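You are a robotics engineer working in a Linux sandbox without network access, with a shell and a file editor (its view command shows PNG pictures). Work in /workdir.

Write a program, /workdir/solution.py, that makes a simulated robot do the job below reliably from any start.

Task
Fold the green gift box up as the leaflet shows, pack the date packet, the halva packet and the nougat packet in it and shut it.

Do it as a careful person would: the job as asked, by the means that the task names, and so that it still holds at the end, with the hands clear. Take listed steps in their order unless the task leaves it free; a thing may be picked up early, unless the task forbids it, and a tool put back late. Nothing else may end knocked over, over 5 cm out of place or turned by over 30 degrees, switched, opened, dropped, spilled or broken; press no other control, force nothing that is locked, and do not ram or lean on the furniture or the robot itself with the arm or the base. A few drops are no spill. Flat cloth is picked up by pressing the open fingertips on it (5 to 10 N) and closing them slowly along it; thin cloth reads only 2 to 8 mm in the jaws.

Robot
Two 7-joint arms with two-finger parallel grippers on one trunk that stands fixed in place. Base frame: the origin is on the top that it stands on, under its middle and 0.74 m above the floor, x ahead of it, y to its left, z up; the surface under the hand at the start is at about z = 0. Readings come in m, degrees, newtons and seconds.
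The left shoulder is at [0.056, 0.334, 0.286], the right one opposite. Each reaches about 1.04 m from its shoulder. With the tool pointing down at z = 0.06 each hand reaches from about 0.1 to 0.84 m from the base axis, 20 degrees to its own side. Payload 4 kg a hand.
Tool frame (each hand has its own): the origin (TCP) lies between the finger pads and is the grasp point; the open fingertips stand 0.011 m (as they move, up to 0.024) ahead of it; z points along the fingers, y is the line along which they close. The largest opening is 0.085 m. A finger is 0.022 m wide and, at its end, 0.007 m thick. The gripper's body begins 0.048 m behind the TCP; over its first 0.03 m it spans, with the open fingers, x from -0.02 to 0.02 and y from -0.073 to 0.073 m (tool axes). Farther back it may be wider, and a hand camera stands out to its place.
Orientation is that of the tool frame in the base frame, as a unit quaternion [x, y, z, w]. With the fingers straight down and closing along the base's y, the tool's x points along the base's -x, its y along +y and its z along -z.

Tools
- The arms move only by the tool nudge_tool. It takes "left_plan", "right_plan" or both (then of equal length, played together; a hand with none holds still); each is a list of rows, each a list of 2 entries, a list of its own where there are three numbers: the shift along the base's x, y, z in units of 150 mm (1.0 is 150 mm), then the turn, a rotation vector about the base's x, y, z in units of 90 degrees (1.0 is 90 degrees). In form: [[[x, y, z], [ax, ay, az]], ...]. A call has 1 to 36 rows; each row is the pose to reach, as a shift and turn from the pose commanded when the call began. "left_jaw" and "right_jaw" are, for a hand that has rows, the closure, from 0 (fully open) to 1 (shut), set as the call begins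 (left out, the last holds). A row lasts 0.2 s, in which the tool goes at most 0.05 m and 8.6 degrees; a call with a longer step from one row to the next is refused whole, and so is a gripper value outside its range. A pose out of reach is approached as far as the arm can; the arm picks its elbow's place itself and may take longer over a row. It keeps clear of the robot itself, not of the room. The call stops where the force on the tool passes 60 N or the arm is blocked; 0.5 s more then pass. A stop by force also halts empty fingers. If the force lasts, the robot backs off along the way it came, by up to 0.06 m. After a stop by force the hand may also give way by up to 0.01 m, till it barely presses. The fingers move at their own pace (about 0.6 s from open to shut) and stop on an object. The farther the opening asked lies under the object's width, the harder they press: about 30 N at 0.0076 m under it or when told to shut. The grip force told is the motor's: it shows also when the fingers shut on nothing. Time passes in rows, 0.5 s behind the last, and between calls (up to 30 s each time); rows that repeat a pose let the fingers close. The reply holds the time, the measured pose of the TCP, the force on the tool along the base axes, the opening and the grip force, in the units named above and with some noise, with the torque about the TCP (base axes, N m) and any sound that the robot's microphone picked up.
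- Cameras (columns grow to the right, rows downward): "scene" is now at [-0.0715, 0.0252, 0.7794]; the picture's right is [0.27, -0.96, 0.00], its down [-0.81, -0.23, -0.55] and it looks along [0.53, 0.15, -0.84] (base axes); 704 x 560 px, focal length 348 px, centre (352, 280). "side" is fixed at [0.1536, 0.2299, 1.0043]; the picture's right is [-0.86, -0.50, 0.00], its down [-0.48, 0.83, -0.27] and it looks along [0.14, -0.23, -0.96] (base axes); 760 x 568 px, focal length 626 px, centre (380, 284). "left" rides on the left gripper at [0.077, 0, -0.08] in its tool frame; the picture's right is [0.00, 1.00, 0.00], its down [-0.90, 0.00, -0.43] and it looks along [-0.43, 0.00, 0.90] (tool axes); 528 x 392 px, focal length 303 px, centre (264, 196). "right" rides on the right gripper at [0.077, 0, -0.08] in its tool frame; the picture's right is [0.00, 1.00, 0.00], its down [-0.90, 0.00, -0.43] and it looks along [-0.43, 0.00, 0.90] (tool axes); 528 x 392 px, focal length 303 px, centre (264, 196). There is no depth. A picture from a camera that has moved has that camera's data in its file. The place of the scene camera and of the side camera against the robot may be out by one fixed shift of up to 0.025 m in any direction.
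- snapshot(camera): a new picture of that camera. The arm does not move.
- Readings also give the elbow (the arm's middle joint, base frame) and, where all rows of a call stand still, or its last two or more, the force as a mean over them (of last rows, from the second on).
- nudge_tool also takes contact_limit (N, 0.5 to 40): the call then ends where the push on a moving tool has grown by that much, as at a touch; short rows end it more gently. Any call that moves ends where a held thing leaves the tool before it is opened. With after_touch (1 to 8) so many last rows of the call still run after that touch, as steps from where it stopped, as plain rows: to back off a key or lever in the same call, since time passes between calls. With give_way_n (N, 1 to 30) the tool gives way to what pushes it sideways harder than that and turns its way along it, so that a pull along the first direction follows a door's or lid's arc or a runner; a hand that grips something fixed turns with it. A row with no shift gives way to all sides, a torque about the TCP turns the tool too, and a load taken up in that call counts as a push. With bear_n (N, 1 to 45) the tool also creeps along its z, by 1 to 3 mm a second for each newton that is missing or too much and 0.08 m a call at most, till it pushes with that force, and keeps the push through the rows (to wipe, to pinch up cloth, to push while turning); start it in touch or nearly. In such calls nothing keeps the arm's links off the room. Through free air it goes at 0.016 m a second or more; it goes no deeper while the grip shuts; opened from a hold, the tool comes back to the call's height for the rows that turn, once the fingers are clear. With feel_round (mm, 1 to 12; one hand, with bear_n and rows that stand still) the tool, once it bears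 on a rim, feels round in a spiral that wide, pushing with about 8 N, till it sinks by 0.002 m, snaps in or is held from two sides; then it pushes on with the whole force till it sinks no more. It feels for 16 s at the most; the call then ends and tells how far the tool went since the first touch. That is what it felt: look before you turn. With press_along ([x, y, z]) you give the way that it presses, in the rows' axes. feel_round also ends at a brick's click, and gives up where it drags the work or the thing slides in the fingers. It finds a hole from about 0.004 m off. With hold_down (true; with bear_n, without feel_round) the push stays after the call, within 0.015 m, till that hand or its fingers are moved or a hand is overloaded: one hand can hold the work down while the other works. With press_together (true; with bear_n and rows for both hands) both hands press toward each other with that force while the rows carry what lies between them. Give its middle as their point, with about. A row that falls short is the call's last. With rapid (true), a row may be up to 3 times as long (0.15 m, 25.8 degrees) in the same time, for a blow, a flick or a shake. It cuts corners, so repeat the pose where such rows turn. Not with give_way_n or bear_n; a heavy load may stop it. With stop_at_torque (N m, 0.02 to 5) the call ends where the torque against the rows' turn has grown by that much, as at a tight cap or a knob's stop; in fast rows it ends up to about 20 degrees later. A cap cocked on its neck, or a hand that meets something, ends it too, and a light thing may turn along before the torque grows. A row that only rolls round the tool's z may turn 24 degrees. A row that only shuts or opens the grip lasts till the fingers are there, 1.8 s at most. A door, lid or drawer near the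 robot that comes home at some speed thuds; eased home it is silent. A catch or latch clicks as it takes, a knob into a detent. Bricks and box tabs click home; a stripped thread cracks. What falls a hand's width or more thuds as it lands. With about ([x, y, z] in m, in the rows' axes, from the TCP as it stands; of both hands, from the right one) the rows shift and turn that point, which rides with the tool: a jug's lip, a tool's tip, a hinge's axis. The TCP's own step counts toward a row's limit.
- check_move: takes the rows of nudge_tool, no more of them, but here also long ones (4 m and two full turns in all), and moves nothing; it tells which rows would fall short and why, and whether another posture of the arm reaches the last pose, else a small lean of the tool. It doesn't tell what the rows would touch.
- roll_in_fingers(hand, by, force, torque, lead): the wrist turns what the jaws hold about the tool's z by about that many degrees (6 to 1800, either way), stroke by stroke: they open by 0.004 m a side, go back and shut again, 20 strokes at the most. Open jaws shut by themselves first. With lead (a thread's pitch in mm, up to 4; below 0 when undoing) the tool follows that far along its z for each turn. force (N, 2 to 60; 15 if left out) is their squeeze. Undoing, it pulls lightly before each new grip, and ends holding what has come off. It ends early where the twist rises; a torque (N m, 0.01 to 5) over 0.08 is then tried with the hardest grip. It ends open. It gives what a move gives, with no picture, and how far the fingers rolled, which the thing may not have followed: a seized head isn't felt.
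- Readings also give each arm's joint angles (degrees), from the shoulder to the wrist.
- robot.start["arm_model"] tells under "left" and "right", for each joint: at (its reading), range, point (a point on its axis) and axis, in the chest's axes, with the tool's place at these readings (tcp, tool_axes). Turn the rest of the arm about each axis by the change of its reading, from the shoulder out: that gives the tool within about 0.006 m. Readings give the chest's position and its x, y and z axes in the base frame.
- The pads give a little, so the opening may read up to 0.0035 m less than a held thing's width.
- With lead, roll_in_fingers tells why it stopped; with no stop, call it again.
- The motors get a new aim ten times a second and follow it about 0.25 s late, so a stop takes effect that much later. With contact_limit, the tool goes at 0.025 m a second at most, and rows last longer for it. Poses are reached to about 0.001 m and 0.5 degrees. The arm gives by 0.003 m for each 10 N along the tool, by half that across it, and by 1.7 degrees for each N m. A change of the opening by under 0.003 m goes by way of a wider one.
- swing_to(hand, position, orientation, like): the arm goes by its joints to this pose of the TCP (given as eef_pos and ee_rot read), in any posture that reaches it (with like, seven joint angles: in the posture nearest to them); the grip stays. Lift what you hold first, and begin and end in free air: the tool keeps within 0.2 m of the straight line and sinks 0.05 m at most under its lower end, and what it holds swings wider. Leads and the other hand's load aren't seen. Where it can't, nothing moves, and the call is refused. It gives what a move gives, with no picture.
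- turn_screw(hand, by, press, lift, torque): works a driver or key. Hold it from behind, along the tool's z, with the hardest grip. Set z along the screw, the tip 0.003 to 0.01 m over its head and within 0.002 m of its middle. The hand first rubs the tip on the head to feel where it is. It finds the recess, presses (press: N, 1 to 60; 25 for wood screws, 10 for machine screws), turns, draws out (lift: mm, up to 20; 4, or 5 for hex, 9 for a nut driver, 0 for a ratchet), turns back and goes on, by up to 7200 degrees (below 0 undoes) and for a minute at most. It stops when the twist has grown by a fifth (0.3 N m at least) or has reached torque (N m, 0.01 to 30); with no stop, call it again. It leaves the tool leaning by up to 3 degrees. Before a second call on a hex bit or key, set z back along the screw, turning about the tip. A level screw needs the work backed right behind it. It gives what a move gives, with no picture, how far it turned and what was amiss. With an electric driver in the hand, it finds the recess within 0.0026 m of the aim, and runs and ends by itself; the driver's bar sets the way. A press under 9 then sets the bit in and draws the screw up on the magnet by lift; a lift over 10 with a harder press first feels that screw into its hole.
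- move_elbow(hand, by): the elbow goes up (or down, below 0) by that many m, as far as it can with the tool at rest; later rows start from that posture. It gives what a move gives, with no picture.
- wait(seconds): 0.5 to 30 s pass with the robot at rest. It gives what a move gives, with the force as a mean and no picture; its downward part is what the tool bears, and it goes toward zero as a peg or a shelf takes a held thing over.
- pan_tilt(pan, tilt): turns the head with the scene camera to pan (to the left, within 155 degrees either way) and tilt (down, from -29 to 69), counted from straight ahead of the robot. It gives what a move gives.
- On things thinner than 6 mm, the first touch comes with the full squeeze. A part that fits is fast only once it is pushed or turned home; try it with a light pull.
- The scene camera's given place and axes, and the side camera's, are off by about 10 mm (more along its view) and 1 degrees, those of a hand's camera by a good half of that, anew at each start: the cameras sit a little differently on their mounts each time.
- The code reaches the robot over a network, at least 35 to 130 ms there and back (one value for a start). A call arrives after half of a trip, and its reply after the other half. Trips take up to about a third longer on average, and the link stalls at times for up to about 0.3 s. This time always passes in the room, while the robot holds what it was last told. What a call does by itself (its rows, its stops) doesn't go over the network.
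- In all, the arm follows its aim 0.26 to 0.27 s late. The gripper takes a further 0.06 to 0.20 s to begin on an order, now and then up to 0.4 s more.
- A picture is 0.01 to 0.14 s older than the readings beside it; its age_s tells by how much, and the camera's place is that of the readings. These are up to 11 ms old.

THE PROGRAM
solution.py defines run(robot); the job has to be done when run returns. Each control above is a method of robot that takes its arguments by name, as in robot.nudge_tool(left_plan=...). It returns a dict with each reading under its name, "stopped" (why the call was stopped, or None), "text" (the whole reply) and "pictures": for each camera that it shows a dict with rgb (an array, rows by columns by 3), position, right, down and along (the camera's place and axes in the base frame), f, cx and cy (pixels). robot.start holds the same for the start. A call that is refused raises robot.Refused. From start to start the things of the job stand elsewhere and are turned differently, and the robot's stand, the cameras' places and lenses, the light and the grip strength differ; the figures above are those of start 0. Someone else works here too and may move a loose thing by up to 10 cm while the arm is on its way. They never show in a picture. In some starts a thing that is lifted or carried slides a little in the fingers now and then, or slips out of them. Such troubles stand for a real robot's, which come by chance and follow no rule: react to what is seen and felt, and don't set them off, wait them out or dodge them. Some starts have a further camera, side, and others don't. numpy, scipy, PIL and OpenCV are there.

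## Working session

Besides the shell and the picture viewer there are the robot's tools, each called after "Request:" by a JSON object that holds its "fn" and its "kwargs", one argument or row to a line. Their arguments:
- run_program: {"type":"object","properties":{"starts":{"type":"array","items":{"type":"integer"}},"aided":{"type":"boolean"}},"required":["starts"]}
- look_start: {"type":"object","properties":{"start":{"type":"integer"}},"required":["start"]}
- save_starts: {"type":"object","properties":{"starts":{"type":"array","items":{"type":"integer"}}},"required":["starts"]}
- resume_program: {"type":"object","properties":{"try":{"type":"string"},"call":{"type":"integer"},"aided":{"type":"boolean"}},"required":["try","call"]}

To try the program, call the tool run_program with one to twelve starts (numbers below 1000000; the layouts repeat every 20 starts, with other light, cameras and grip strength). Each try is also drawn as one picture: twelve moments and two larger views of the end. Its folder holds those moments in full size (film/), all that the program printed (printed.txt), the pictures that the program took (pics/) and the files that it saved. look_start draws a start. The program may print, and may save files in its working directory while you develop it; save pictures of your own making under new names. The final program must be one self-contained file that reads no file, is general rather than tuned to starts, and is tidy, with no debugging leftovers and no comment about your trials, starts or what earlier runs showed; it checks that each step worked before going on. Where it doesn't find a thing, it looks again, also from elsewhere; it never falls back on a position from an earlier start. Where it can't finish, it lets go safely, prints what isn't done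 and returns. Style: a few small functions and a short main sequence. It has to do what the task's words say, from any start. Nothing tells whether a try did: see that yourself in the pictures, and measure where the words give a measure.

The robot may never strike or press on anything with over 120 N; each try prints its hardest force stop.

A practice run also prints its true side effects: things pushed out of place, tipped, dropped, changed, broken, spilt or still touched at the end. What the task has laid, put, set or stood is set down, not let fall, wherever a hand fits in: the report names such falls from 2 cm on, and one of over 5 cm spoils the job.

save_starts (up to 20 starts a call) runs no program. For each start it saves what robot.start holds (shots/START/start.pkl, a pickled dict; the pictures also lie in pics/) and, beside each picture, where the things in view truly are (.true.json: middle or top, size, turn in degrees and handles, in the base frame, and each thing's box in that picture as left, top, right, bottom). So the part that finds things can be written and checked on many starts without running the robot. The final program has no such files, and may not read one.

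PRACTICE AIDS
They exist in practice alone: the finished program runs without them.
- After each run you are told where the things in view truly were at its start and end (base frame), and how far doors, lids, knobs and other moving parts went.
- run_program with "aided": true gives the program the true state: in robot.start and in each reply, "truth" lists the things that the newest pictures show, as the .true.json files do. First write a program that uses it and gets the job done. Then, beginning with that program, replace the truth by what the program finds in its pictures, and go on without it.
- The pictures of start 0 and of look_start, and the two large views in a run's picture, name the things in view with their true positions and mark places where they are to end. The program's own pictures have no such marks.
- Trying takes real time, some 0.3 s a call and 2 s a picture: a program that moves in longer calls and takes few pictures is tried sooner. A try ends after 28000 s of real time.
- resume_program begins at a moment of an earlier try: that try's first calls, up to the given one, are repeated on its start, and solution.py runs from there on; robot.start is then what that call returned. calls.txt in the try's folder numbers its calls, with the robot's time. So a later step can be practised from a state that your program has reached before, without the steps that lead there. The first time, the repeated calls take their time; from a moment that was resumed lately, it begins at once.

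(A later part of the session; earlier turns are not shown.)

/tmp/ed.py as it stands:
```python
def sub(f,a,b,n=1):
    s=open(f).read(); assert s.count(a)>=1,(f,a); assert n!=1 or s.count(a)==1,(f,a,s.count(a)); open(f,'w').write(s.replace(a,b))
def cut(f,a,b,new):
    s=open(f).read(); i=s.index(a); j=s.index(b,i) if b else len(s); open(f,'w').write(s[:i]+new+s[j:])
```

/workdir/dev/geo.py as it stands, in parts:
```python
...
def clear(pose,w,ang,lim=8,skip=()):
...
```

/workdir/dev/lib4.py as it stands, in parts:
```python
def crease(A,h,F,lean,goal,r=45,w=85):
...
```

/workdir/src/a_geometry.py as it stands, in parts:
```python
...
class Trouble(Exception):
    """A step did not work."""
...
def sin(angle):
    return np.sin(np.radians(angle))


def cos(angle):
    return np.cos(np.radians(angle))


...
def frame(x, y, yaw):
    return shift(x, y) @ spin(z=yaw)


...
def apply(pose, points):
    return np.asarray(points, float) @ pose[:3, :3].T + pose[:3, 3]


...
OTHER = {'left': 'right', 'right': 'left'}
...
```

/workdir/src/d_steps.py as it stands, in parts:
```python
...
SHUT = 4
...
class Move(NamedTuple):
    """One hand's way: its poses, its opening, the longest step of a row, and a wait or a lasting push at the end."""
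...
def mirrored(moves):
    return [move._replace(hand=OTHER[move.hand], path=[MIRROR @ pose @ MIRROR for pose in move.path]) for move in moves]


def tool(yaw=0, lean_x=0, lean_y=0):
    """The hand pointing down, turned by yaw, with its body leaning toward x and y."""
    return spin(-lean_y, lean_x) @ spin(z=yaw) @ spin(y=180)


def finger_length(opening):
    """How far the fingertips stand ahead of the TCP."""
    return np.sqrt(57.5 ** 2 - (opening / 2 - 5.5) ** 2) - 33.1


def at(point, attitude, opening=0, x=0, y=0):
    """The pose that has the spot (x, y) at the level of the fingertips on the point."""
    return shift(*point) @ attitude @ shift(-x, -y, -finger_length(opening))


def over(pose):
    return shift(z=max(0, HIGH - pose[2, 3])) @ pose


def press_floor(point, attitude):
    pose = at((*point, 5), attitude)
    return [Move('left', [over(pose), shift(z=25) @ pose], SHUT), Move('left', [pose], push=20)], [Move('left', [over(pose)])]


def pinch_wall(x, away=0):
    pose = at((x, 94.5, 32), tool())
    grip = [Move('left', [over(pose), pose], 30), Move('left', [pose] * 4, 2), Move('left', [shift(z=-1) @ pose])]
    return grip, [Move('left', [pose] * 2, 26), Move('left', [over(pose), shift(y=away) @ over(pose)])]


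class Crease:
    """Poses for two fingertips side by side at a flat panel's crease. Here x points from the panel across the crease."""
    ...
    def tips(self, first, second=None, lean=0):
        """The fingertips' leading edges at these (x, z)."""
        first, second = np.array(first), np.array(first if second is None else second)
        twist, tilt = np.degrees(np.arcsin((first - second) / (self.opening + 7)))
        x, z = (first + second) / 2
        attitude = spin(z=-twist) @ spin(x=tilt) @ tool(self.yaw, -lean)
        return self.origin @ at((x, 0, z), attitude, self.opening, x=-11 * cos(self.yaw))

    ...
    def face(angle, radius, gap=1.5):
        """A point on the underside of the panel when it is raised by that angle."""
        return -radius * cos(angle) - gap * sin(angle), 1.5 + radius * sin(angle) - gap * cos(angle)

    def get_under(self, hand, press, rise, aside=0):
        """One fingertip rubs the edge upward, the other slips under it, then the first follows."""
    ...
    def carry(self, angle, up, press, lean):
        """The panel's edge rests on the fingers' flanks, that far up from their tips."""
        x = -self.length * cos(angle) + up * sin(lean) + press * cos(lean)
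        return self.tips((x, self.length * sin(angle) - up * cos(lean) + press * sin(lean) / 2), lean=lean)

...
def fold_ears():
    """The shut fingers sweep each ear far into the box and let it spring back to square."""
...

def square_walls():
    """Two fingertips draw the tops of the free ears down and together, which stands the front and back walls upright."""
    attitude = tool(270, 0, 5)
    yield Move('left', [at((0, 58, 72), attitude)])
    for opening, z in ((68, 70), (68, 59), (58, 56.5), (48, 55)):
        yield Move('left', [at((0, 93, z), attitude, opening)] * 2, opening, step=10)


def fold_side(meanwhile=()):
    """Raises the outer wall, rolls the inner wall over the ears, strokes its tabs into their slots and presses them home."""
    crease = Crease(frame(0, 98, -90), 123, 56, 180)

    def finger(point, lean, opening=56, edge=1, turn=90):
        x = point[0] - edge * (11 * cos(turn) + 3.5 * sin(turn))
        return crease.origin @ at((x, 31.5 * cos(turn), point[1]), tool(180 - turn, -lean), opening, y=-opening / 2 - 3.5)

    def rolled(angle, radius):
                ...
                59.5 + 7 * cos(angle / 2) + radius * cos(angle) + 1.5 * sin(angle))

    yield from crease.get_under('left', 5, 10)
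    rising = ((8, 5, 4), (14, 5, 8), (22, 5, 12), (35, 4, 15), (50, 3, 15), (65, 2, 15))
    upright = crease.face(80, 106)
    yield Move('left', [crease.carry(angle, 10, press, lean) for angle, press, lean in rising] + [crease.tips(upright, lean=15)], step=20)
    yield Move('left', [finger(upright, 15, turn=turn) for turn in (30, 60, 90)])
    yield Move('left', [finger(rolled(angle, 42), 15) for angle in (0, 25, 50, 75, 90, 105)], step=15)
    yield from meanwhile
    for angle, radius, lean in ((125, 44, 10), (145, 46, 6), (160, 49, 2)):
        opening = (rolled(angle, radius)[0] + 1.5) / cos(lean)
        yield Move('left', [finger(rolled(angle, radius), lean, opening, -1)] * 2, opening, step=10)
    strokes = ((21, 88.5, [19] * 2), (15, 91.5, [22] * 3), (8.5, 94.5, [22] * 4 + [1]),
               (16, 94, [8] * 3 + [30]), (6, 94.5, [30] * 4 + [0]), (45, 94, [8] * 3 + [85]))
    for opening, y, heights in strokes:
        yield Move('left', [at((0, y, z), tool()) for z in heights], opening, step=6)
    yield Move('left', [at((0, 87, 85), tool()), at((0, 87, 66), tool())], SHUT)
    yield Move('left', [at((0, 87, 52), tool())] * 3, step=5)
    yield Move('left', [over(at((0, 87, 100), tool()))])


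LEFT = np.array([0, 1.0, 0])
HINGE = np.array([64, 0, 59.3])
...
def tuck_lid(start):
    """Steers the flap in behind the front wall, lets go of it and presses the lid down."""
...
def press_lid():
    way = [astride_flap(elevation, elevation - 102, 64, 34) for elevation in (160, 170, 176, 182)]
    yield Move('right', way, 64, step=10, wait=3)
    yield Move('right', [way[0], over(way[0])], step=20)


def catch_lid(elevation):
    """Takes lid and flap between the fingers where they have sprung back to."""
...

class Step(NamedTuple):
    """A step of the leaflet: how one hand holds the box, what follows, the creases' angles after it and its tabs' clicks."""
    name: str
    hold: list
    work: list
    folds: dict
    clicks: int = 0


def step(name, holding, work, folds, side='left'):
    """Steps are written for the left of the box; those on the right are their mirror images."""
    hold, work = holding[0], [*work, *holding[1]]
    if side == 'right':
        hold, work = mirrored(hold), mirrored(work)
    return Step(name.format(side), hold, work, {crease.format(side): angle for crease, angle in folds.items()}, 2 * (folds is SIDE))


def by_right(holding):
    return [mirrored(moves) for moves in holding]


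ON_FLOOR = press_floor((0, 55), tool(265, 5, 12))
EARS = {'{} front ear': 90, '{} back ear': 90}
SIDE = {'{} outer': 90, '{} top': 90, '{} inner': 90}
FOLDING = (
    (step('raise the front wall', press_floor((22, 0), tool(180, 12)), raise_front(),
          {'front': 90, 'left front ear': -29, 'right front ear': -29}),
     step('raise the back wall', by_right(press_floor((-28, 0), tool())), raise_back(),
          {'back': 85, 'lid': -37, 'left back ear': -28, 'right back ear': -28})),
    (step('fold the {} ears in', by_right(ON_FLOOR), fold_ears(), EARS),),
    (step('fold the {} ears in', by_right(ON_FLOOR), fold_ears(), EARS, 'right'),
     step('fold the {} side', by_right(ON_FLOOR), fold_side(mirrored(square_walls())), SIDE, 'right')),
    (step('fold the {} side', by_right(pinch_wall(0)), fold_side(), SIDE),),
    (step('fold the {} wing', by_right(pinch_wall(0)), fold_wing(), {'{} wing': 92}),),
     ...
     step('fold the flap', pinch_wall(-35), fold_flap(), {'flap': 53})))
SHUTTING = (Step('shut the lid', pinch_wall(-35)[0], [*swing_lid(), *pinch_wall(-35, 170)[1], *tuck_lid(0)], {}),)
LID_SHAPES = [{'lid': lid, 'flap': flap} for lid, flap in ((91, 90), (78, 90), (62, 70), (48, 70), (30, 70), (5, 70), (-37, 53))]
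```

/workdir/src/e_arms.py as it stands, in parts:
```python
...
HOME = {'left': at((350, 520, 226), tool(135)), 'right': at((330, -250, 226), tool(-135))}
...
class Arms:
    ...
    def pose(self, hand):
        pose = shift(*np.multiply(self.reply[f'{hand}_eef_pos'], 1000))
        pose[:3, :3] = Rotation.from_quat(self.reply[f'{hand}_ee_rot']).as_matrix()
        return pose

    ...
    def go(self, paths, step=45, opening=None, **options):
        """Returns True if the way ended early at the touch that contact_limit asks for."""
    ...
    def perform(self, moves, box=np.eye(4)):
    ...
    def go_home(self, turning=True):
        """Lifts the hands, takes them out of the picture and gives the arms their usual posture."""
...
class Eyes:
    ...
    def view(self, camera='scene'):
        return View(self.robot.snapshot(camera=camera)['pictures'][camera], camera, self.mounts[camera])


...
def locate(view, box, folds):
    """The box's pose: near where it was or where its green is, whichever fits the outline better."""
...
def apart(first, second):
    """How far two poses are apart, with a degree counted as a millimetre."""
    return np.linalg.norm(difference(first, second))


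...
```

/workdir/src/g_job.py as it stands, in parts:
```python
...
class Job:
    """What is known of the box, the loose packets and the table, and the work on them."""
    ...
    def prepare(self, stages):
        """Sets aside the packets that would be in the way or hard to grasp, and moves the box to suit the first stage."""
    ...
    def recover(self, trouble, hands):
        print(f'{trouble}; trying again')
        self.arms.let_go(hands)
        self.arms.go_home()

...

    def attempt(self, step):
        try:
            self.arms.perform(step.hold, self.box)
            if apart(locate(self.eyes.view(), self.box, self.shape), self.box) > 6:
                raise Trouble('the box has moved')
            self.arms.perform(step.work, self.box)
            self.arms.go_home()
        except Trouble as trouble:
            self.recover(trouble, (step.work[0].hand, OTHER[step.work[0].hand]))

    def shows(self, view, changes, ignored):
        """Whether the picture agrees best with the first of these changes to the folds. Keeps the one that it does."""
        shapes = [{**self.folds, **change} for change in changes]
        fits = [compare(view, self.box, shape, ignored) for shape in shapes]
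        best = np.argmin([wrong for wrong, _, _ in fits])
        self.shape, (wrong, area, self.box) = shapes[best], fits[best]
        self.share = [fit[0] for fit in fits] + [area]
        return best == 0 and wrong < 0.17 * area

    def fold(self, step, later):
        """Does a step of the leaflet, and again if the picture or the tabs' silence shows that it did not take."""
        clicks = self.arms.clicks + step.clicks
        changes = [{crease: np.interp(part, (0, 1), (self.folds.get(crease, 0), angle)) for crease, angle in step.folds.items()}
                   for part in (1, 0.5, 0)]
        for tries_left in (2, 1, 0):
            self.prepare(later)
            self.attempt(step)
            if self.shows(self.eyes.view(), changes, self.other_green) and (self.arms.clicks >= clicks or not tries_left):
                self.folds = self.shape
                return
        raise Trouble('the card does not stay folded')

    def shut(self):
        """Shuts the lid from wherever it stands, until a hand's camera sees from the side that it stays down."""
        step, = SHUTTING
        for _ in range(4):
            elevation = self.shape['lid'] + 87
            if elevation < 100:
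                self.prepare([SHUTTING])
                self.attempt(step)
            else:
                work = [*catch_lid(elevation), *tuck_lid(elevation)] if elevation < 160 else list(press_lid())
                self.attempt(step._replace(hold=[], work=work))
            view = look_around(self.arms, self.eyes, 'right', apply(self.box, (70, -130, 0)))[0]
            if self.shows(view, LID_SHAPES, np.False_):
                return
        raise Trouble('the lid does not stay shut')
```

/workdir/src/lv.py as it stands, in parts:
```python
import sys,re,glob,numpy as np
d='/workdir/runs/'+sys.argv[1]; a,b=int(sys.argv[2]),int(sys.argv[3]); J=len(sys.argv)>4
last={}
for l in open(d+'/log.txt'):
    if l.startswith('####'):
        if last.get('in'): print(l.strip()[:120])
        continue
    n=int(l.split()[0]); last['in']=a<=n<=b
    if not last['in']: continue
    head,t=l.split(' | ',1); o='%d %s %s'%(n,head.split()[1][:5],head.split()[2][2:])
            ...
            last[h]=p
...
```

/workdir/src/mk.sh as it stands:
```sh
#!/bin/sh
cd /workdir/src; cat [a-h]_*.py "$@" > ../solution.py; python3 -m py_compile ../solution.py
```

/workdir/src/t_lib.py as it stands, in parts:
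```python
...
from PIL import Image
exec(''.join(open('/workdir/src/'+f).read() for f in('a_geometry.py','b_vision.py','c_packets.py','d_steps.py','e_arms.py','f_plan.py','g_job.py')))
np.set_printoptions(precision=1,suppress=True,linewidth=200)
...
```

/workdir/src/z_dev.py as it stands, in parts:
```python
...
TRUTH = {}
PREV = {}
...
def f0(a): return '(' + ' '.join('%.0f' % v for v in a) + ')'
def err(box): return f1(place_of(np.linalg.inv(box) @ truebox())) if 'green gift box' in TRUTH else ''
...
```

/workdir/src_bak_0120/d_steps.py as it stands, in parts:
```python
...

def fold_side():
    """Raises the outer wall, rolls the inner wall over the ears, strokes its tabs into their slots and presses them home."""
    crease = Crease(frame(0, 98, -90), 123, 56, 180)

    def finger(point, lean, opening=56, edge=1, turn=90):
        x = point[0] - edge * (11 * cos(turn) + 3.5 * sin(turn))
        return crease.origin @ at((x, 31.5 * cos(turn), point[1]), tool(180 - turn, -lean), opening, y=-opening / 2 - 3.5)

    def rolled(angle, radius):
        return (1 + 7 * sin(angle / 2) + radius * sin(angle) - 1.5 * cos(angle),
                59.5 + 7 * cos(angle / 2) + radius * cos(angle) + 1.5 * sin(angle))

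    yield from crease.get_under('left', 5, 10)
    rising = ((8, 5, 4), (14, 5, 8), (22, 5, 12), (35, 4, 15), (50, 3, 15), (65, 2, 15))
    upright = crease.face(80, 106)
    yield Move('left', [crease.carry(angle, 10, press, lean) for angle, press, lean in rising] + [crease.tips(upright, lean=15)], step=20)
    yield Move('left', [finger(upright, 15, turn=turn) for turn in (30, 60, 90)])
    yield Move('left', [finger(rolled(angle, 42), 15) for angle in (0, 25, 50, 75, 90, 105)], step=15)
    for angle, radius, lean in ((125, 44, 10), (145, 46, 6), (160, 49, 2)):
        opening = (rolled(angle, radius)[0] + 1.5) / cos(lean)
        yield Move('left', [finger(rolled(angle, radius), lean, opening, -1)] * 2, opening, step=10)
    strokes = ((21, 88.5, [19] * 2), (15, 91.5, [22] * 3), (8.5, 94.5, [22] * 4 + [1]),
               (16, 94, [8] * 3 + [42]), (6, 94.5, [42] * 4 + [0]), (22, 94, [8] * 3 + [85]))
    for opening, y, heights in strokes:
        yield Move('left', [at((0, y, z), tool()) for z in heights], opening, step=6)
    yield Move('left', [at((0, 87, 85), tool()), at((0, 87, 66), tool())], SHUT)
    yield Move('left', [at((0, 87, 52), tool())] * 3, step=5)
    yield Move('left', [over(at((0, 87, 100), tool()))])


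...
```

```bash
cd /workdir/src; python3 - <<'E'
exec(open('/tmp/ed.py').read())
f='d_steps.py'
cut(f,'def square_walls','def fold_side','''def square_walls():
    """Two fingertips draw the tops of the ears down and together, which stands the front and back walls upright."""
    attitude = tool(270, 0, 5)
    start = at((0, 93, 70), attitude, 68)
    yield Move('left', [over(start), start], 68)
    for opening, z in ((68, 59), (58, 56.5), (48, 55)):
        yield Move('left', [at((0, 93, z), attitude, opening)] * 2, opening, step=10, wait=15 * (opening == 48))
    yield Move('left', [over(at((0, 93, 55), attitude, 48))])


''')
sub(f,'def fold_side(meanwhile=()):','def fold_side():')
sub(f,'    yield from meanwhile\n','')
sub(f,'fold_side(mirrored(square_walls()))','fold_side()')
sub(f,"(21, 88.5, [19] * 2), (15, 91.5, [22] * 3), (8.5, 94.5, [22] * 4 + [1]),","(21, 88.5, [20] * 2), (15, 91.5, [26] * 3), (8.5, 94.5, [28] * 4 + [1]),")
E
cat > x3.py <<'E'
def show(job, tag, hand):
    A = job.arms; rep = A.reply; job.eyes.view(); PREV.clear()
    tip = apply(np.linalg.inv(job.box) @ A.pose(hand), (0, 0, finger_length(A.opening(hand))))
    AN = {''.join(w[0] for w in k[15:].split()): t['now'] for k, t in TRUTH.items() if 'now' in t and k.startswith('green')}
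    print(tag, 'tip', f0(tip), 'o%.0f g%.0f' % (1000 * rep[hand + '_opening'], rep[hand + '_gripper_force']), 'F', f0(rep[hand + '_ft_force']), ' '.join('%s=%.0f' % (k, AN[k]) for k in ('row', 'rwt', 'riw', 'bw', 'fw')), err(job.box), 'c%d' % A.clicks)
def fold(job, step, later):
    A = job.arms; job.prepare(later); c0 = A.clicks; A.perform(step.hold, job.box); hand = step.work[0].hand
    sq = mirrored(square_walls())
    A.perform(sq[:-1], job.box); show(job, 'sq', hand); A.perform(sq[-1:], job.box); A.go({hand: [HOME[hand]]}); show(job, 'sq', hand)
    A.perform(step.work[:4], job.box)
    for k, m in enumerate(step.work[4:]):
        A.perform([m], job.box)
        if k < 12: show(job, k, m.hand)
    A.go_home()
    job.folds = job.shape = {**job.folds, **step.folds}
Job.fold = fold
E
X=x3.py python3 res.py 'fold the right side' 'fold the right side' 053_start21:132
```

```text
[383.8]
```

Request:
{"fn": "resume_program", "kwargs": {
  "try": "053_start21",
  "call": 132,
  "aided": true
}}

```text
start 21: the program ran to its end; ended at 478 s after 48 calls; force stops 0; side effects: none; picture: runs/058_start21/film.png
truly, at the start (base frame, m): green gift box middle [0.323, 0.088, 0.002], turned -105.0 degrees; date packet middle [0.493, 0.333, 0.011], turned -161.0 degrees; green gift box inside top [0.327, 0.087, 0.003], turned -105.0 degrees; halva packet middle [0.557, -0.116, 0.01], turned 10.0 degrees; nougat packet middle [0.146, -0.096, 0.01], turned 105.0 degrees; green gift box left inner wall middle [0.373, 0.273, 0.002], turned to 0.0 degrees (shut 90.0, open 0.0); green gift box left back ear middle [0.438, 0.183, 0.002], turned to 0.0 degrees (shut 90.0, open 0.0); green gift box left wall top middle [0.365, 0.243, 0.002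], turned to 0.0 degrees (shut 90.0, open 0.0); green gift box left outer wall middle [0.356, 0.211, 0.002], turned to -0.0 degrees (shut 90.0, open 0.0); green gift box left lid wing middle [0.521, 0.147, 0.002], turned to 0.0 degrees (shut 90.0, open 0.0); green gift box right back ear middle [0.376, -0.051, 0.002], turned to 0.0 degrees (shut 90.0, open 0.0); green gift box right outer wall middle [0.29, -0.035, 0.002], turned to -0.0 degrees (shut 90.0, open 0.0); green gift box right wall top middle [0.282, -0.066, 0.002], turned to 0.0 degrees (shut 90.0, open 0.0); green gift box right lid wing middle [0.465, -0.062, 0.002], turned to 0.0 degrees (shut 90.0, open 0.0); green gift box left front ear middle [0.271, 0.227, 0.002], turned to -0.0 degrees (shut 90.0, open 0.0); green gift box right inner wall middle [0.274, -0.097, 0.002], turned to 0.0 degrees (shut 90.0, open 0.0)
truly, at the end (base frame, m): green gift box middle [0.346, 0.1, 0.002], turned -99.0 degrees; date packet middle [0.493, 0.333, 0.011], turned -161.0 degrees; green gift box inside top [0.35, 0.099, 0.003], turned -99.0 degrees; halva packet middle [0.557, -0.116, 0.01], turned 10.0 degrees; nougat packet middle [0.146, -0.096, 0.01], turned 105.0 degrees; tea glass middle [0.42, -0.28, 0.038], turned 0.0 degrees; wooden handle bar middle [0.335, -0.2, 0.007], turned 0.0 degrees; tea glass middle [0.422, -0.36, 0.038], turned 0.0 degrees; tea glass middle [0.5, -0.285, 0.038], turned 0.0 degrees; wooden tea carrier middle [0.29, -0.405, 0.065], turned -90.0 degrees; green gift box right lid wing middle [0.433, -0.024, 0.101], turned to 0.0 degrees (shut 90.0, open 0.0); brass thumb nut middle [0.495, -0.205, 0.007], turned 0.0 degrees; tea glass middle [0.502, -0.365, 0.038], turned 0.0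 degrees; tea glass middle [0.42, -0.44, 0.038], turned 0.0 degrees; green gift box right wall top middle [0.331, 0.006, 0.06], turned to 87.8 degrees (shut 90.0, open 0.0); green gift box right back ear middle [0.366, 0.0, 0.032], turned to 89.5 degrees (shut 90.0, open 0.0)
truly, parts that move: green gift box left inner wall turns from 90 (shut) to 0 (open) degrees: 0 at the start, 0 to 0 on the way, -0 at the end; green gift box left back ear turns from 90 (shut) to 0 (open) degrees: 0 at the start, 0 to 90.3 on the way, 90.2 at the end; green gift box left wall top turns from 90 (shut) to 0 (open) degrees: 0 at the start, 0 to 0 on the way, -0 at the end; green gift box left outer wall turns from 90 (shut) to 0 (open) degrees: -0 at the start, -0 to 1.2 on the way, 0.9 at the end; green gift box left lid wing turns from 90 (shut) to 0 (open) degrees: 0 at the start, 0 to 0 on the way, 0 at the end; green gift box right back ear turns from 90 (shut) to 0 (open) degrees: 0 at the start, 0 to 90.1 on the way, 89.5 at the end; green gift box right outer wall turns from 90 (shut) to 0 (open) degrees: -0 at the start, -0 to 90.4 on the way, 89.5 at the end; green gift box right wall top turns from 90 (shut) to 0 (open) degrees: 0 at the start, 0 to 91.8 on the way, 87.8 at the end
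sq tip (1 -93 55) o48 g0 F (-1 -0 2) row=0 rwt=-0 riw=-0 bw=91 fw=90 (-0.4 -0.5 0.1) c0
sq tip (37 -348 228) o48 g0 F (0 -0 0) row=0 rwt=-0 riw=-0 bw=83 fw=90 (-0.4 -0.5 0.1) c0
0 tip (1 -84 47) o57 g2 F (0 2 3) row=90 rwt=70 riw=32 bw=83 fw=89 (-0.6 0.5 0.1) c0
1 tip (-0 -77 36) o46 g1 F (1 0 1) row=90 rwt=79 riw=41 bw=84 fw=89 (-0.6 0.5 0.1) c0
2 tip (0 -80 25) o38 g1 F (-1 1 2) row=90 rwt=88 riw=52 bw=84 fw=89 (-0.6 0.5 0.1) c0
3 tip (1 -85 16) o28 g1 F (1 1 2) row=90 rwt=92 riw=64 bw=85 fw=89 (-0.6 0.5 0.1) c0
4 tip (1 -88 22) o22 g2 F (1 -3 4) row=90 rwt=89 riw=72 bw=84 fw=89 (-0.6 0.5 0.1) c0
5 tip (0 -90 26) o18 g9 F (1 1 -3) row=89 rwt=82 riw=84 bw=84 fw=89 (-0.6 0.5 0.1) c0
6 tip (1 -95 4) o10 g3 F (0 -3 4) row=90 rwt=84 riw=96 bw=84 fw=89 (-0.6 0.5 0.1) c2
7 tip (-0 -93 31) o16 g0 F (-0 -1 0) row=90 rwt=83 riw=96 bw=84 fw=89 (-0.6 0.5 0.1) c2
8 tip (1 -95 6) o9 g10 F (-1 -4 12) row=90 rwt=86 riw=95 bw=84 fw=89 (-0.6 0.5 0.1) c2
9 tip (-1 -94 87) o45 g0 F (-1 0 -0) row=90 rwt=85 riw=94 bw=84 fw=89 (-0.6 0.5 0.1) c2
10 tip (0 -85 63) o4 g0 F (-1 -0 -0) row=90 rwt=85 riw=94 bw=84 fw=89 (-0.6 0.5 0.1) c2
11 tip (0 -85 59) o4 g0 F (-1 -2 17) row=90 rwt=88 riw=92 bw=84 fw=89 (-0.6 0.5 0.1) c2
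180 t478 right side: (346 99 -9) e(-0.6 0.5 0.1) bw=84 fw=89 l=-39 lbe=90 lfe=88 rbe=90 rfe=90 riw=92 row=90 rwt=88 () c2 
The box is folded, packed and shut.
```

```bash
cd /workdir/src; python3 - <<'E'
exec(open('/tmp/ed.py').read())
f='d_steps.py'
cut(f,'def fold_side','LEFT = np.array','''SIDE_CREASE = Crease(frame(0, 98, -90), 123, 56, 180)


def rolled(angle, radius):
    """A point (x, z) on the inner wall when it is rolled by that angle over the upright outer wall."""
    return (1 + 7 * sin(angle / 2) + radius * sin(angle) - 1.5 * cos(angle),
            59.5 + 7 * cos(angle / 2) + radius * cos(angle) + 1.5 * sin(angle))


def astride_side(point, lean, opening, finger):
    """One finger inside the side and one outside. The tip of the inner (1) or outer (-1) one is at the point (x, z)."""
    return SIDE_CREASE.origin @ at((point[0], 0, point[1]), tool(90, -lean), opening, y=-finger * opening / 2)


def raise_side():
    """Stands the side up, turns the hand astride it and starts the inner wall's roll."""
    def finger(point, turn=90):
        x = point[0] - 11 * cos(turn) - 3.5 * sin(turn)
        return SIDE_CREASE.origin @ at((x, 31.5 * cos(turn), point[1]), tool(180 - turn, -15), 56, y=-31.5)

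    yield from SIDE_CREASE.get_under('left', 5, 10)
    rising = ((8, 5, 4), (14, 5, 8), (22, 5, 12), (35, 4, 15), (50, 3, 15), (65, 2, 15))
    upright = Crease.face(80, 106)
    yield Move('left', [SIDE_CREASE.carry(angle, 10, press, lean) for angle, press, lean in rising] +
               [SIDE_CREASE.tips(upright, lean=15)], step=20)
    yield Move('left', [finger(upright, turn) for turn in (30, 60, 90)])
    yield Move('left', [finger(rolled(angle, 42)) for angle in (0, 25, 50, 75, 90, 105)], step=15)


def catch_side():
    """Stands a side that has sprung back up again."""
    way = [astride_side(point, 15, 85, -1) for point in ((-49, 30), (-25, 40), (-14, 46), (-2, 50))]
    yield Move('left', [over(way[0])] + way, 85, step=15)
    for opening, z in ((68, 48), (54, 42)):
        yield Move('left', [astride_side((-2, z), 15, opening, -1)] * 2, opening, step=10)


def tuck_side():
    """Rolls the inner wall over the ears, strokes its tabs into their slots and presses them home."""
    for angle, radius, lean in ((125, 44, 10), (145, 46, 6), (160, 49, 2)):
        opening = (rolled(angle, radius)[0] + 1.5) / cos(lean)
        yield Move('left', [astride_side(rolled(angle, radius), lean, opening, 1)] * 2, opening, step=10)
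    strokes = ((21, 88.5, [20] * 2), (15, 91.5, [26] * 3), (8.5, 94.5, [28] * 4 + [1]),
               (16, 94, [8] * 3 + [30]), (6, 94.5, [30] * 4 + [0]), (45, 94, [8] * 3 + [85]))
    for opening, y, heights in strokes:
        yield Move('left', [at((0, y, z), tool()) for z in heights], opening, step=6)
    yield Move('left', [at((0, 87, 85), tool()), at((0, 87, 66), tool())], SHUT)
    yield Move('left', [at((0, 87, 52), tool())] * 3, step=5)
    yield Move('left', [over(at((0, 87, 100), tool()))])


''')
cut(f,'class Step','def by_right','''class Step(NamedTuple):
    """A step of the leaflet.

    It has the moves by which one hand holds the box, those that follow, those that follow instead when the card
    has sprung back, the creases' angles after it and the number of tabs that click.
    """
    name: str
    hold: list
    work: list
    again: list
    folds: dict
    clicks: int = 0


def step(name, holding, work, folds, side='left', again=None, clicks=0):
    """Steps are written for the left of the box; those on the right are their mirror images."""
    work = list(work)
    parts = [holding[0], work + holding[1], (again or work) + holding[1]]
    folds = {crease.format(side): angle for crease, angle in folds.items()}
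    return Step(name.format(side), *(parts if side == 'left' else map(mirrored, parts)), folds, clicks)


def side_step(holding, side):
    folds = {'{} outer': 90, '{} top': 90, '{} inner': 90}
    return step('fold the {} side', holding, [*raise_side(), *tuck_side()], folds, side, [*catch_side(), *tuck_side()], 2)


''')
sub(f,"SIDE = {'{} outer': 90, '{} top': 90, '{} inner': 90}\n","")
sub(f,"fold_ears(), EARS, 'right'),\n     step('fold the {} side', by_right(ON_FLOOR), fold_side(), SIDE, 'right')),","[*fold_ears(), *square_walls()], EARS, 'right'),\n     side_step(by_right(ON_FLOOR), 'right')),")
sub(f,"(step('fold the {} side', by_right(pinch_wall(0)), fold_side(), SIDE),),","(side_step(by_right(pinch_wall(0)), 'left'),),")
sub(f,"*tuck_lid(0)], {}),)","*tuck_lid(0)], [], {}),)")
sub(f,"def press_floor(point, attitude):","def press_floor(point, attitude, force):")
sub(f,"push=20","push=force")
sub(f,"tool(265, 5, 12))","tool(265, 5, 12), 20)")
sub(f,"press_floor((22, 0), tool(180, 12))","press_floor((22, 0), tool(180, 12), 28)")
sub(f,"press_floor((-28, 0), tool())","press_floor((-28, 0), tool(), 28)")
sub('g_job.py',"            self.attempt(step)\n            if self.shows(self.eyes.view(), changes","            self.attempt(step if self.shape == untouched else step._replace(work=step.again))\n            if self.shows(self.eyes.view(), changes")
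E
grep -n "def fold" -A16 g_job.py | tail -18; cat f_plan.py
```

```text
--
220:    def fold(self, step, later):
221-        """Does a step of the leaflet, and again if the picture or the tabs' silence shows that it did not take."""
222-        clicks = self.arms.clicks + step.clicks
223-        changes = [{crease: np.interp(part, (0, 1), (self.folds.get(crease, 0), angle)) for crease, angle in step.folds.items()}
224-                   for part in (1, 0.5, 0)]
225-        for tries_left in (2, 1, 0):
226-            self.prepare(later)
227-            self.attempt(step if self.shape == untouched else step._replace(work=step.again))
228-            if self.shows(self.eyes.view(), changes, self.other_green) and (self.arms.clicks >= clicks or not tries_left):
229-                self.folds = self.shape
230-                return
231-        raise Trouble('the card does not stay folded')
232-
233-    def shut(self):
234-        """Shuts the lid from wherever it stands, until a hand's camera sees from the side that it stays down."""
235-        step, = SHUTTING
236-        for _ in range(4):


# ---------------------------------------------------------------- choosing places

SHOULDER = {hand: np.array([58, 334 * sign, 286]) for hand, sign in SIGN.items()}
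UPPER_ARM, FOREARM, WRIST = 420.8, 314.3, 309


def unit(vectors):
    return vectors / np.linalg.norm(vectors, axis=-1, keepdims=True)


def shortfall(margin, wanted):
    return 4 * np.maximum(0, 1 - margin / wanted) ** 2


def elbow_and_wrist(hand, poses, swivel):
    """Where they are, from the shoulder, when the elbow is swung outward by that angle."""
    wrist = (poses[..., :3, 3] - WRIST * poses[..., :3, 2] - SHOULDER[hand]).astype(np.float32)
    stretch, ahead = np.linalg.norm(wrist, axis=-1, keepdims=True), unit(wrist)
    leftward = unit(np.cross([0, 0, 1], ahead))
    sideways = cos(swivel) * np.cross(ahead, leftward) + sin(swivel) * SIGN[hand] * leftward
    bend = np.clip((stretch ** 2 + UPPER_ARM ** 2 - FOREARM ** 2) / (2 * stretch * UPPER_ARM), -1, 1)
    return UPPER_ARM * (bend * ahead + np.sqrt(1 - bend ** 2) * sideways), wrist


def reach_margin(hand, paths):
    """How far the elbow and wrist joints stay from their ends along each path, in about degrees."""
    margins = []
    for swivel in (-25, 10, 50):
        elbow, wrist = elbow_and_wrist(hand, paths, swivel)
        x, y, z = np.einsum('pki,pkij->jpk', unit(wrist - elbow), paths[..., :3, :3])
        pitch, roll = np.degrees([np.arccos(np.clip(z, -1, 1)), np.unwrap(np.arctan2(y, x))])
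        margins.append(np.minimum(117 - pitch, 175 - abs(roll)))
    stretch = np.linalg.norm(wrist, axis=-1)
    return np.min([np.max(margins, axis=0), (stretch - 240) / 2.5, (715 - stretch) / 5], axis=(0, 2))


def arm_margin(hand, paths):
    """How far a wrist stays from the other upper arm along the two hands' paths, beyond what they need."""
    other = OTHER[hand]
    wrist = elbow_and_wrist(hand, paths[hand], 0)[1] + SHOULDER[hand] - SHOULDER[other]
    elbow = elbow_and_wrist(other, paths[other], -10)[0]
    nearest = elbow * np.clip((wrist * elbow).sum(axis=-1, keepdims=True) / UPPER_ARM ** 2, 0, 1)
    return np.linalg.norm(wrist - nearest, axis=-1).min(axis=1) - 85


def both_paths(moves, poses):
    """Both hands' poses at the same moments, from home and back, if the moves are made in each of the frames."""
    home = {hand: np.broadcast_to(pose, poses.shape) for hand, pose in HOME.items()}
    moments = [home]
    for move in moves:
        moments += [{**moments[-1], move.hand: poses @ pose} for pose in move.path]
    return {hand: np.stack([moment[hand] for moment in moments + [home]], axis=1) for hand in SIGN}


def strain(moves, poses):
    """How near the moves bring the arms to their limits and to each other."""
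    paths = both_paths(moves, poses)
    return sum(shortfall(reach_margin(hand, paths[hand]), 8) + shortfall(arm_margin(hand, paths), 25) for hand in SIGN)


def hand_points(opening):
    """Points on the fingertips, the knuckles, the body and the camera, in the tool frame."""
    parts = (rectangle(22, opening + 14, finger_length(opening)), rectangle(40, 122 + opening / 3.5, -63),
             rectangle(76, 76, -70), rectangle(30, 40, -50) + (80, 0, 0))
    return np.vstack([np.vstack([corners, along_outline(corners, 30)[0]]) for corners in parts])


def thinned(points):
    """The lowest of the points in each square centimetre."""
    points = points[np.argsort(points[:, 2])]
    return points[np.unique(points[:, :2] // 10, axis=0, return_index=True)[1]]


def swept(moves):
    points, last = [], {}
    for move in moves:
        start, opening = last.get(move.hand, (move.path[0], 0))
        last[move.hand] = move.path[-1], opening if move.opening is None else move.opening
        shape = hand_points(last[move.hand][1])
        points += [apply(pose, shape) for pose, in in_rows([start], zip(move.path), 25)]
    points = np.vstack(points)
    return thinned(points[points[:, 2] < 200])


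def box_points(folds):
    sides = [apply(pose, along_outline(np.array([(x, y, 0) for x, y in PANELS[name][3]]), 8)[0]) for name, pose in panel_poses(folds).items()]
    return thinned(np.vstack(sides))


def cells_under(points):
    """The cells of TABLE inside the points' convex outline."""
    mask = np.zeros(TABLE.shape[:2], np.uint8)
    corners = np.round((points[:, 1::-1] - TABLE[0, 0, ::-1]) / CELL).astype(np.int32)
    return cv2.fillConvexPoly(mask, cv2.convexHull(corners), 1) > 0


def cells_at(points):
    mask = np.zeros(TABLE.shape[:2], bool)
    mask[tuple(np.clip((points[:, :2] - TABLE[0, 0]) // CELL, 0, np.subtract(mask.shape, 1)).astype(int).T)] = True
    return mask


def distance_to(cells):
    """Each cell's distance from the marked ones; below zero inside them."""
    return CELL * (ndimage.distance_transform_edt(~cells) - ndimage.distance_transform_edt(cells)).astype(np.float32)


def room(distances, poses, points, height=25):
    """For each pose, how far the points stay from things that are that high at their rim and rise inward."""
    flat = np.einsum('pij,nj->pni', poses[:, :2, :2], points[:, :2]) + poses[:, None, :2, 3]
    cells = ((flat - TABLE[0, 0]) / CELL)[..., ::-1].astype(np.float32)
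    away = cv2.remap(distances, cells, None, cv2.INTER_LINEAR, borderMode=cv2.BORDER_REPLICATE)
    return (away + 0.6 * np.maximum(points[:, 2] - height, 0)).min(axis=1)


def shadow(points, view):
    """The cells of TABLE that a thing with these corners stands on or hides."""
    eye = view.pose[:3, 3]
    return cells_under(np.vstack([points, eye + (points - eye) * eye[2] / (eye[2] - points[:, 2:])]))


MAST = cells_under(rectangle(92, 46) + (20, 0, 0))
COLUMNS = [rectangle(120, 110, 340) + point * (1, 1, 0) for point in SHOULDER.values()]


def risk(moves, poses, low, tall):
    """How near the moves come to low things, tall things and the arms' limits, if made in each of the frames."""
    points = swept(moves)
    return shortfall(room(low, poses, points), 10) + shortfall(room(tall, poses, points, np.inf), 12) + strain(moves, poses)


def things_on_table(view, box, packets):
    """The cells of TABLE that hold something other than the flat blank and the packets."""
    ours = [shadow(corners, view) for corners in COLUMNS + [apply(packet.pose, rectangle(*packet.size)) for packet in packets]]
    free = bare_table(view, box) | (distance_to(np.any(ours, axis=0)) < 18)
    return np.any([ndimage.binary_opening(~free, np.ones((4, 4))), *map(cells_under, COLUMNS)], axis=0)


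def footprint(packet):
    return cells_under(apply(packet.pose, rectangle(*packet.size)))


def frames(places):
    poses = np.tile(np.eye(4), (len(places), 1, 1))
    poses[:, :3, :3] = Rotation.from_rotvec(np.radians(places) * (0, 0, 1)).as_matrix()
    poses[:, :2, 3] = places[:, :2]
    return poses


BOX_PLACES = list(itertools.product(range(240, 421, 15), range(20, 341, 20), range(-36, 37, 9)))
PACKET_PLACES = frames(np.array(list(itertools.product(range(90, 611, 20), range(-320, 561, 20), range(-180, 180, 30)))))


def choose_place(box, folds, stage, things, packets):
    """The pose to bring the box to for the stage's steps, and the points that box and hands pass on the way and there."""
    places = np.array([place_of(box), *BOX_PLACES])
    poses, halfway = frames(places), frames((places + places[0]) / 2)
    travel = np.linalg.norm((places - places[0]) * (1, 1, 3), axis=1)
    low, tall = distance_to(things), distance_to(MAST)
    routines = [step.hold + step.work for step in stage]
    outline, hands = box_points(folds), swept(sum(routines, []))
    moving = 1 + travel / 250 + risk(towing(folds)[0], poses, low, tall)
    moving += shortfall(np.minimum(room(low, halfway, outline), room(low, poses, outline)), 8)
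    cost = sum(risk(moves, poses, low, tall) for moves in routines) + (travel > 0) * moving
    for packet in packets:
        away = distance_to(footprint(packet))
        nearest = np.min([room(away, halfway, outline), room(away, poses, outline), room(away, poses, hands)], axis=0)
        cost += np.minimum(shortfall(nearest, 12), 1.2)
    best = cost.argmin()
    choose_place.cost = cost[best]
    return poses[best], np.vstack([apply(halfway[best], outline), apply(poses[best], outline), apply(poses[best], hands)])


def plan_stages(box, folds, stages, things, packets):
    """The box's pose for the first stage, the points passed in all of them, and the packets that lie in the way."""
    places, passed, blocking = [box], [], []
    for stage in stages:
        free = [packet for packet in packets if packet.name not in blocking]
        place, points = choose_place(places[-1], folds, stage, things, free)
        blocking += [packet.name for packet in free if room(distance_to(footprint(packet)), np.eye(4)[None], points)[0] < 5]
        places, passed = places + [place], passed + [points]
        folds = {**folds, **{crease: angle for step in stage for crease, angle in step.folds.items()}}
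    return places[1:], thinned(np.vstack(passed)), blocking


def grasp(hand, packet, lean=0, offset=0):
    """The way down around a packet, in its frame."""
    pose = at((offset, 0, max(packet.grip_height, 4 + 11 * abs(sin(lean)))), tool(0, lean), packet.size[1])
    return Move(hand, [over(pose), shift(z=120) @ pose, shift(z=35) @ pose, pose], packet.size[1] + 22)


def heading(hand, pose):
    """The pose's yaw, counted the way round that the wrist can turn from home."""
    return (place_of(pose)[2] - 135 * SIGN[hand] + 180) % 360 - 180 + 135 * SIGN[hand]


def route(hand, start, end, box, folds):
    """A carried packet's poses from above the start to above the end. It goes round the mast and the lid, and turns in the open."""
    def way_out(pose):
        x, y, _ = (np.linalg.inv(box) @ pose)[:3, 3]
        if x < 10 or 'back' not in folds:
            return [pose[:2, 3], np.maximum(pose[:2, 3], (180, -np.inf))]
        side = np.copysign(max(abs(y), 200), y)
        return list(apply(box, [(x, y, 0), (x, side, 0), (-20, side, 0)])[:, :2])

    first, last = way_out(start), way_out(end)[::-1]
    points = first + [(first[-1] + last[0]) / 2] + last
    yaws = np.interp(range(len(points)), (1, len(points) - 2), (heading(hand, start), heading(hand, end)))
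    return shift(z=90) @ frames(np.c_[points, yaws])


def grasp_choices(packet, low, tall, goal=None):
    """Grasps by rising risk, each with the packet turned end for end as the grasp has it. For a goal they are upright."""
    choices = []
    for hand, end, lean, offset in itertools.product(SIGN, (0, 180), (0, -18, 18, -36, 36), (0, -20, 20)):
        if goal is None or lean == offset == 0:
            move, pose = grasp(hand, packet, lean, offset), packet.pose @ spin(z=end)
            cost = risk([move], pose[None], low, tall)[0] + (abs(lean) + abs(offset)) / 60 - SIGN[hand] * (pose[1, 3] - 100) / 2000
            if goal is not None:
                cost += strain([move], goal[None])[0] + abs(heading(hand, pose) - heading(hand, goal)) / 900
            choices.append((cost, move, packet._replace(pose=pose)))
    return sorted(choices, key=lambda choice: choice[0])


def choose_spot(packet, move, table, passed, low, tall):
    """Where to set a packet down with that grasp: on the table, clear of the passed points and easy to grasp again."""
    outline = along_outline(rectangle(*packet.size[:2]), 10)[0]
    poses = PACKET_PLACES[room(distance_to(~table), PACKET_PLACES, outline) > 0]
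    needed = distance_to(np.any([ndimage.binary_dilation(cells_at(passed[passed[:, 2] < height]), iterations=reach)
                                 for height, reach in ((30, 4), (45, 2))], axis=0))
    cost = shortfall(room(needed, poses, outline), 15) + shortfall(room(low, poses, outline), 15)
    cost += risk([move], poses, low, tall) + risk([grasp(move.hand, packet)], poses, low, tall)
    cost += np.linalg.norm(poses[:, :2, 3] - packet.pose[:2, 3], axis=1) / 500
    choose_spot.cost = cost.min()
    return poses[cost.argmin()]
```

```bash
cd /workdir/src; python3 - <<'E'
exec(open('/tmp/ed.py').read())
f='g_job.py'
cut(f,'    def attempt(','    def shows','''    def attempt(self, hold, work):
        try:
            self.arms.perform(hold, self.box)
            if apart(locate(self.eyes.view(), self.box, self.shape), self.box) > 6:
                raise Trouble('the box has moved')
            self.arms.perform(work, self.box)
            self.arms.go_home()
        except Trouble as trouble:
            self.recover(trouble, (work[0].hand, OTHER[work[0].hand]))

''')
sub(f,"self.attempt(step if self.shape == untouched else step._replace(work=step.again))","self.attempt(step.hold, step.again if any(self.shape.get(crease) for crease in step.folds) else step.work)")
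sub(f,"                self.attempt(step)\n","                self.attempt(step.hold, step.work)\n")
sub(f,"""                work = [*catch_lid(elevation), *tuck_lid(elevation)] if elevation < 160 else list(press_lid())
                self.attempt(step._replace(hold=[], work=work))""","""                self.attempt([], [*catch_lid(elevation), *tuck_lid(elevation)] if elevation < 160 else list(press_lid()))""")
E
cat > x3.py <<'E'
def show(job, tag, hand):
    A = job.arms; rep = A.reply; job.eyes.view(); PREV.clear()
    tip = apply(np.linalg.inv(job.box) @ A.pose(hand), (0, 0, finger_length(A.opening(hand))))
    AN = {''.join(w[0] for w in k[15:].split()): t['now'] for k, t in TRUTH.items() if 'now' in t and k.startswith('green')}
    print(tag, 'tip', f0(tip), 'o%.0f g%.0f' % (1000 * rep[hand + '_opening'], rep[hand + '_gripper_force']), 'F', f0(rep[hand + '_ft_force']), ' '.join('%s=%.0f' % (k, AN[k]) for k in ('row', 'rwt', 'riw', 'bw', 'fw')), err(job.box), 'c%d' % A.clicks)
_attempt = Job.attempt
N = []
def attempt(job, hold, work):
    A = job.arms; hand = work[0].hand; N.append(1); print('attempt', len(work), f0(getattr(job, 'share', [])))
    if len(N) == 1:
        return _attempt(job, hold, mirrored(square_walls()) + work[:8] + [Move(hand, [at((0, -85, 20), tool())] * 2 + [at((0, -100, 120), tool())], 85)] + work[-1:])
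    A.perform(hold, job.box); show(job, 'start', hand)
    for k, m in enumerate(work):
        A.perform([m], job.box)
        if k < 9: show(job, k, m.hand)
    A.go_home()
Job.attempt = attempt
Job.fold = _fold
E
X=x3.py python3 res.py 'fold the right side' 'fold the right side' 053_start21:132
```

```text
[383.8]
```

Request:
{"fn": "resume_program", "kwargs": {
  "try": "053_start21",
  "call": 132,
  "aided": true
}}

```text
start 21: the program ran to its end; ended at 446 s after 20 calls; force stops 0; side effects: none; picture: runs/059_start21/film.png
truly, at the start (base frame, m): green gift box middle [0.323, 0.088, 0.002], turned -105.0 degrees; date packet middle [0.493, 0.333, 0.011], turned -161.0 degrees; green gift box inside top [0.327, 0.087, 0.003], turned -105.0 degrees; halva packet middle [0.557, -0.116, 0.01], turned 10.0 degrees; nougat packet middle [0.146, -0.096, 0.01], turned 105.0 degrees; green gift box left inner wall middle [0.373, 0.273, 0.002], turned to 0.0 degrees (shut 90.0, open 0.0); green gift box left back ear middle [0.438, 0.183, 0.002], turned to 0.0 degrees (shut 90.0, open 0.0); green gift box left wall top middle [0.365, 0.243, 0.002], turned to 0.0 degrees (shut 90.0, open 0.0); green gift box left outer wall middle [0.356, 0.211, 0.002], turned to -0.0 degrees (shut 90.0, open 0.0); green gift box left lid wing middle [0.521, 0.147, 0.002], turned to 0.0 degrees (shut 90.0, open 0.0); green gift box right back ear middle [0.376, -0.051, 0.002], turned to 0.0 degrees (shut 90.0, open 0.0); green gift box right outer wall middle [0.29, -0.035, 0.002], turned to -0.0 degrees (shut 90.0, open 0.0); green gift box right wall top middle [0.282, -0.066, 0.002], turned to 0.0 degrees (shut 90.0, open 0.0); green gift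 box right lid wing middle [0.465, -0.062, 0.002], turned to 0.0 degrees (shut 90.0, open 0.0); green gift box left front ear middle [0.271, 0.227, 0.002], turned to -0.0 degrees (shut 90.0, open 0.0); green gift box right inner wall middle [0.274, -0.097, 0.002], turned to 0.0 degrees (shut 90.0, open 0.0)
truly, at the end (base frame, m): green gift box middle [0.346, 0.099, 0.002], turned -99.0 degrees; date packet middle [0.493, 0.333, 0.011], turned -161.0 degrees; green gift box inside top [0.35, 0.098, 0.003], turned -99.0 degrees; halva packet middle [0.557, -0.116, 0.01], turned 10.0 degrees; nougat packet middle [0.146, -0.096, 0.01], turned 105.0 degrees; green gift box left lid wing middle [0.469, 0.189, 0.1], turned to 0.0 degrees (shut 90.0, open 0.0); green gift box lid middle [0.452, 0.082, 0.099], turned to -38.8 degrees (shut 90.0, open 0.0); green gift box tuck flap middle [0.51, 0.073, 0.157], turned to 0.6 degrees (shut 90.0, open 0.0); green gift box right lid wing middle [0.436, -0.025, 0.1], turned to 0.0 degrees (shut 90.0, open 0.0); green gift box left back ear middle [0.397, 0.187, 0.032], turned to 90.3 degrees (shut 90.0, open 0.0); green gift box left front ear middle [0.328, 0.199, 0.029], turned to 87.6 degrees (shut 90.0, open 0.0); green gift box front wall middle [0.288, 0.108, 0.03], turned to 89.6 degrees (shut 90.0, open 0.0); green gift box back wall middle [0.408, 0.089, 0.031], turned to 83.2 degrees (shut 90.0, open 0.0); green gift box left outer wall middle [0.366, 0.225, 0.002], turned to 0.2 degrees (shut 90.0, open 0.0); green gift box left wall top middle [0.371, 0.257, 0.002], turned to -0.0 degrees (shut 90.0, open 0.0); green gift box right back ear middle [0.367, -0.002, 0.032], turned to 86.7 degrees (shut 90.0, open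 0.0)
truly, parts that move: green gift box left inner wall turns from 90 (shut) to 0 (open) degrees: 0 at the start, 0 to 0 on the way, -0 at the end; green gift box left back ear turns from 90 (shut) to 0 (open) degrees: 0 at the start, 0 to 90.3 on the way, 90.3 at the end; green gift box left wall top turns from 90 (shut) to 0 (open) degrees: 0 at the start, 0 to 0 on the way, -0 at the end; green gift box left outer wall turns from 90 (shut) to 0 (open) degrees: -0 at the start, -0 to 0.2 on the way, 0.2 at the end; green gift box left lid wing turns from 90 (shut) to 0 (open) degrees: 0 at the start, 0 to 0 on the way, 0 at the end; green gift box right back ear turns from 90 (shut) to 0 (open) degrees: 0 at the start, 0 to 88.7 on the way, 86.7 at the end; green gift box right outer wall turns from 90 (shut) to 0 (open) degrees: -0 at the start, -0 to -0 on the way, 0 at the end; green gift box right wall top turns from 90 (shut) to 0 (open) degrees: 0 at the start, 0 to 0 on the way, -0 at the end
attempt 18 ()
a hand cannot get where it should; trying again
Stopped: a hand cannot get where it should. Not done: fold the right side.
```

```bash
cd /workdir/src; python3 lv.py 059_start21 133 160 q | cut -c1-330
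```

```text
133 snaps None 
134 nudge 393.5 j4 L(358 158 54) o4 q[ 11  32  -9 123 -16  28 -81] R(330 -250 250) o4 q[ 11   0  -5 117   0  62  28] 
135 nudge 394.3 L(361 157 29) o4 F(-1 0 5) q[ 11  36  -9 123 -16  23 -79] 
136 nudge 396.1 L(362 157 28) o3 F(-2 0 20) q[ 11  36  -9 123 -16  23 -79] 
137 snaps None 
138 nudge 401.7 j68 L(362 157 28) o3 F(-2 -0 22) q[ 11  36  -9 123 -16  23 -79] R(330 6 124) o68 q[  47   27   -1  109   -3   39 -146] 
139 nudge 402.5 j68 L(362 157 28) o3 F(-1 -1 20) q[ 11  36  -9 123 -16  23 -79] R(334 6 83) o68 q[  47   32   -1  111   -3   32 -144] 
140 nudge 403.7 j68 L(362 157 28) o3 F(-2 1 20) q[ 11  36  -9 123 -16  23 -79] R(332 6 76) o68 F(-1 1 4) q[  47   32   -1  112   -3   31 -145] 
141 nudge 404.9 j58 L(362 157 28) o3 F(-1 0 20) q[ 11  36  -9 123 -16  23 -79] R(332 5 76) o57 F(-1 -0 4) q[  47   32   -1  112   -3   31 -144] 
142 nudge 410.7 j48 L(362 157 28) o3 F(-1 0 21) q[ 11  36  -9 123 -16  23 -79] R(332 6 76) o47 F(-1 -1 3) q[  47   32   -1  112   -3   31 -144] 
143 wait 426.2 L(362 157 28) o3 F(-2 -0 21) q[ 11  36  -9 123 -16  23 -79] 
144 nudge 428.1 L(362 157 28) o3 F(-2 -0 21) q[ 11  36  -9 123 -16  23 -79] R(335 5 244) o48 q[  48   17    0   97   -3   60 -146] 
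145 nudge 432.2 j56 L(362 157 28) o3 F(-1 1 21) q[ 11  36  -9 123 -16  23 -79] R(317 -92 245) o56 q[  88   72  131  111  -57  117 -175] right hand out of reach, approached as far as the arm can: row 15 (row 15: joint 6, 7 at its end (1 is at the shoulder) short by 0.002 m and 4.0 degrees)
146 nudge 433.9 j71 L(362 157 28) o3 F(-1 -1 21) q[ 11  36  -9 123 -16  23 -79] R(317 -93 255) o71 q[  88   71  131  110  -56  117 -175] right hand out of reach, approached as far as the arm can: row 4 (row 4: joint 6, 7 at its end (1 is at the shoulder) short by 0.011 m and 0.0 degrees)
147 nudge 435.6 j18 L(361 156 40) o18 q[ 11  35  -9 123 -16  25 -80] R(317 -93 255) o71 q[  88   71  131  110  -56  117 -175] 
148 nudge 439.1 j48 L(359 158 237) o48 q[ 13  11  -5 109 -12  62 -88] R(317 -93 255) o71 q[  88   71  131  110  -56  117 -175] 
149 nudge 440.1 L(357 180 238) o48 q[ 11  10  -5 109 -11  64 -79] R(317 -96 254) o71 q[  88   71  131  110  -56  117 -175] right hand out of reach, approached as far as the arm can: row 2 (row 2: joint 6, 7 at its end (1 is at the shoulder) short by 0.008 m and 6.0 degrees)
150 nudge 442.0 j63 L(359 182 259) o63 q[ 11   9  -5 106 -11  68 -79] R(317 -96 254) o71 q[  88   71  131  110  -56  117 -175] 
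151 nudge 443.6 j85 L(358 180 245) o85 q[ 11  10  -5 108 -11  65 -79] R(317 -96 254) o71 q[  88   71  131  110  -56  117 -175] 
152 nudge 445.6 j85 L(358 180 245) o85 q[ 11  10  -5 108 -11  65 -79] R(316 -98 265) o85 q[  88   69  132  109  -55  117 -175] right hand out of reach, approached as far as the arm can: row 5 (row 5: joint 6, 7 at its end (1 is at the shoulder) short by 0.01 m and 0.0 degrees)
#### end
```

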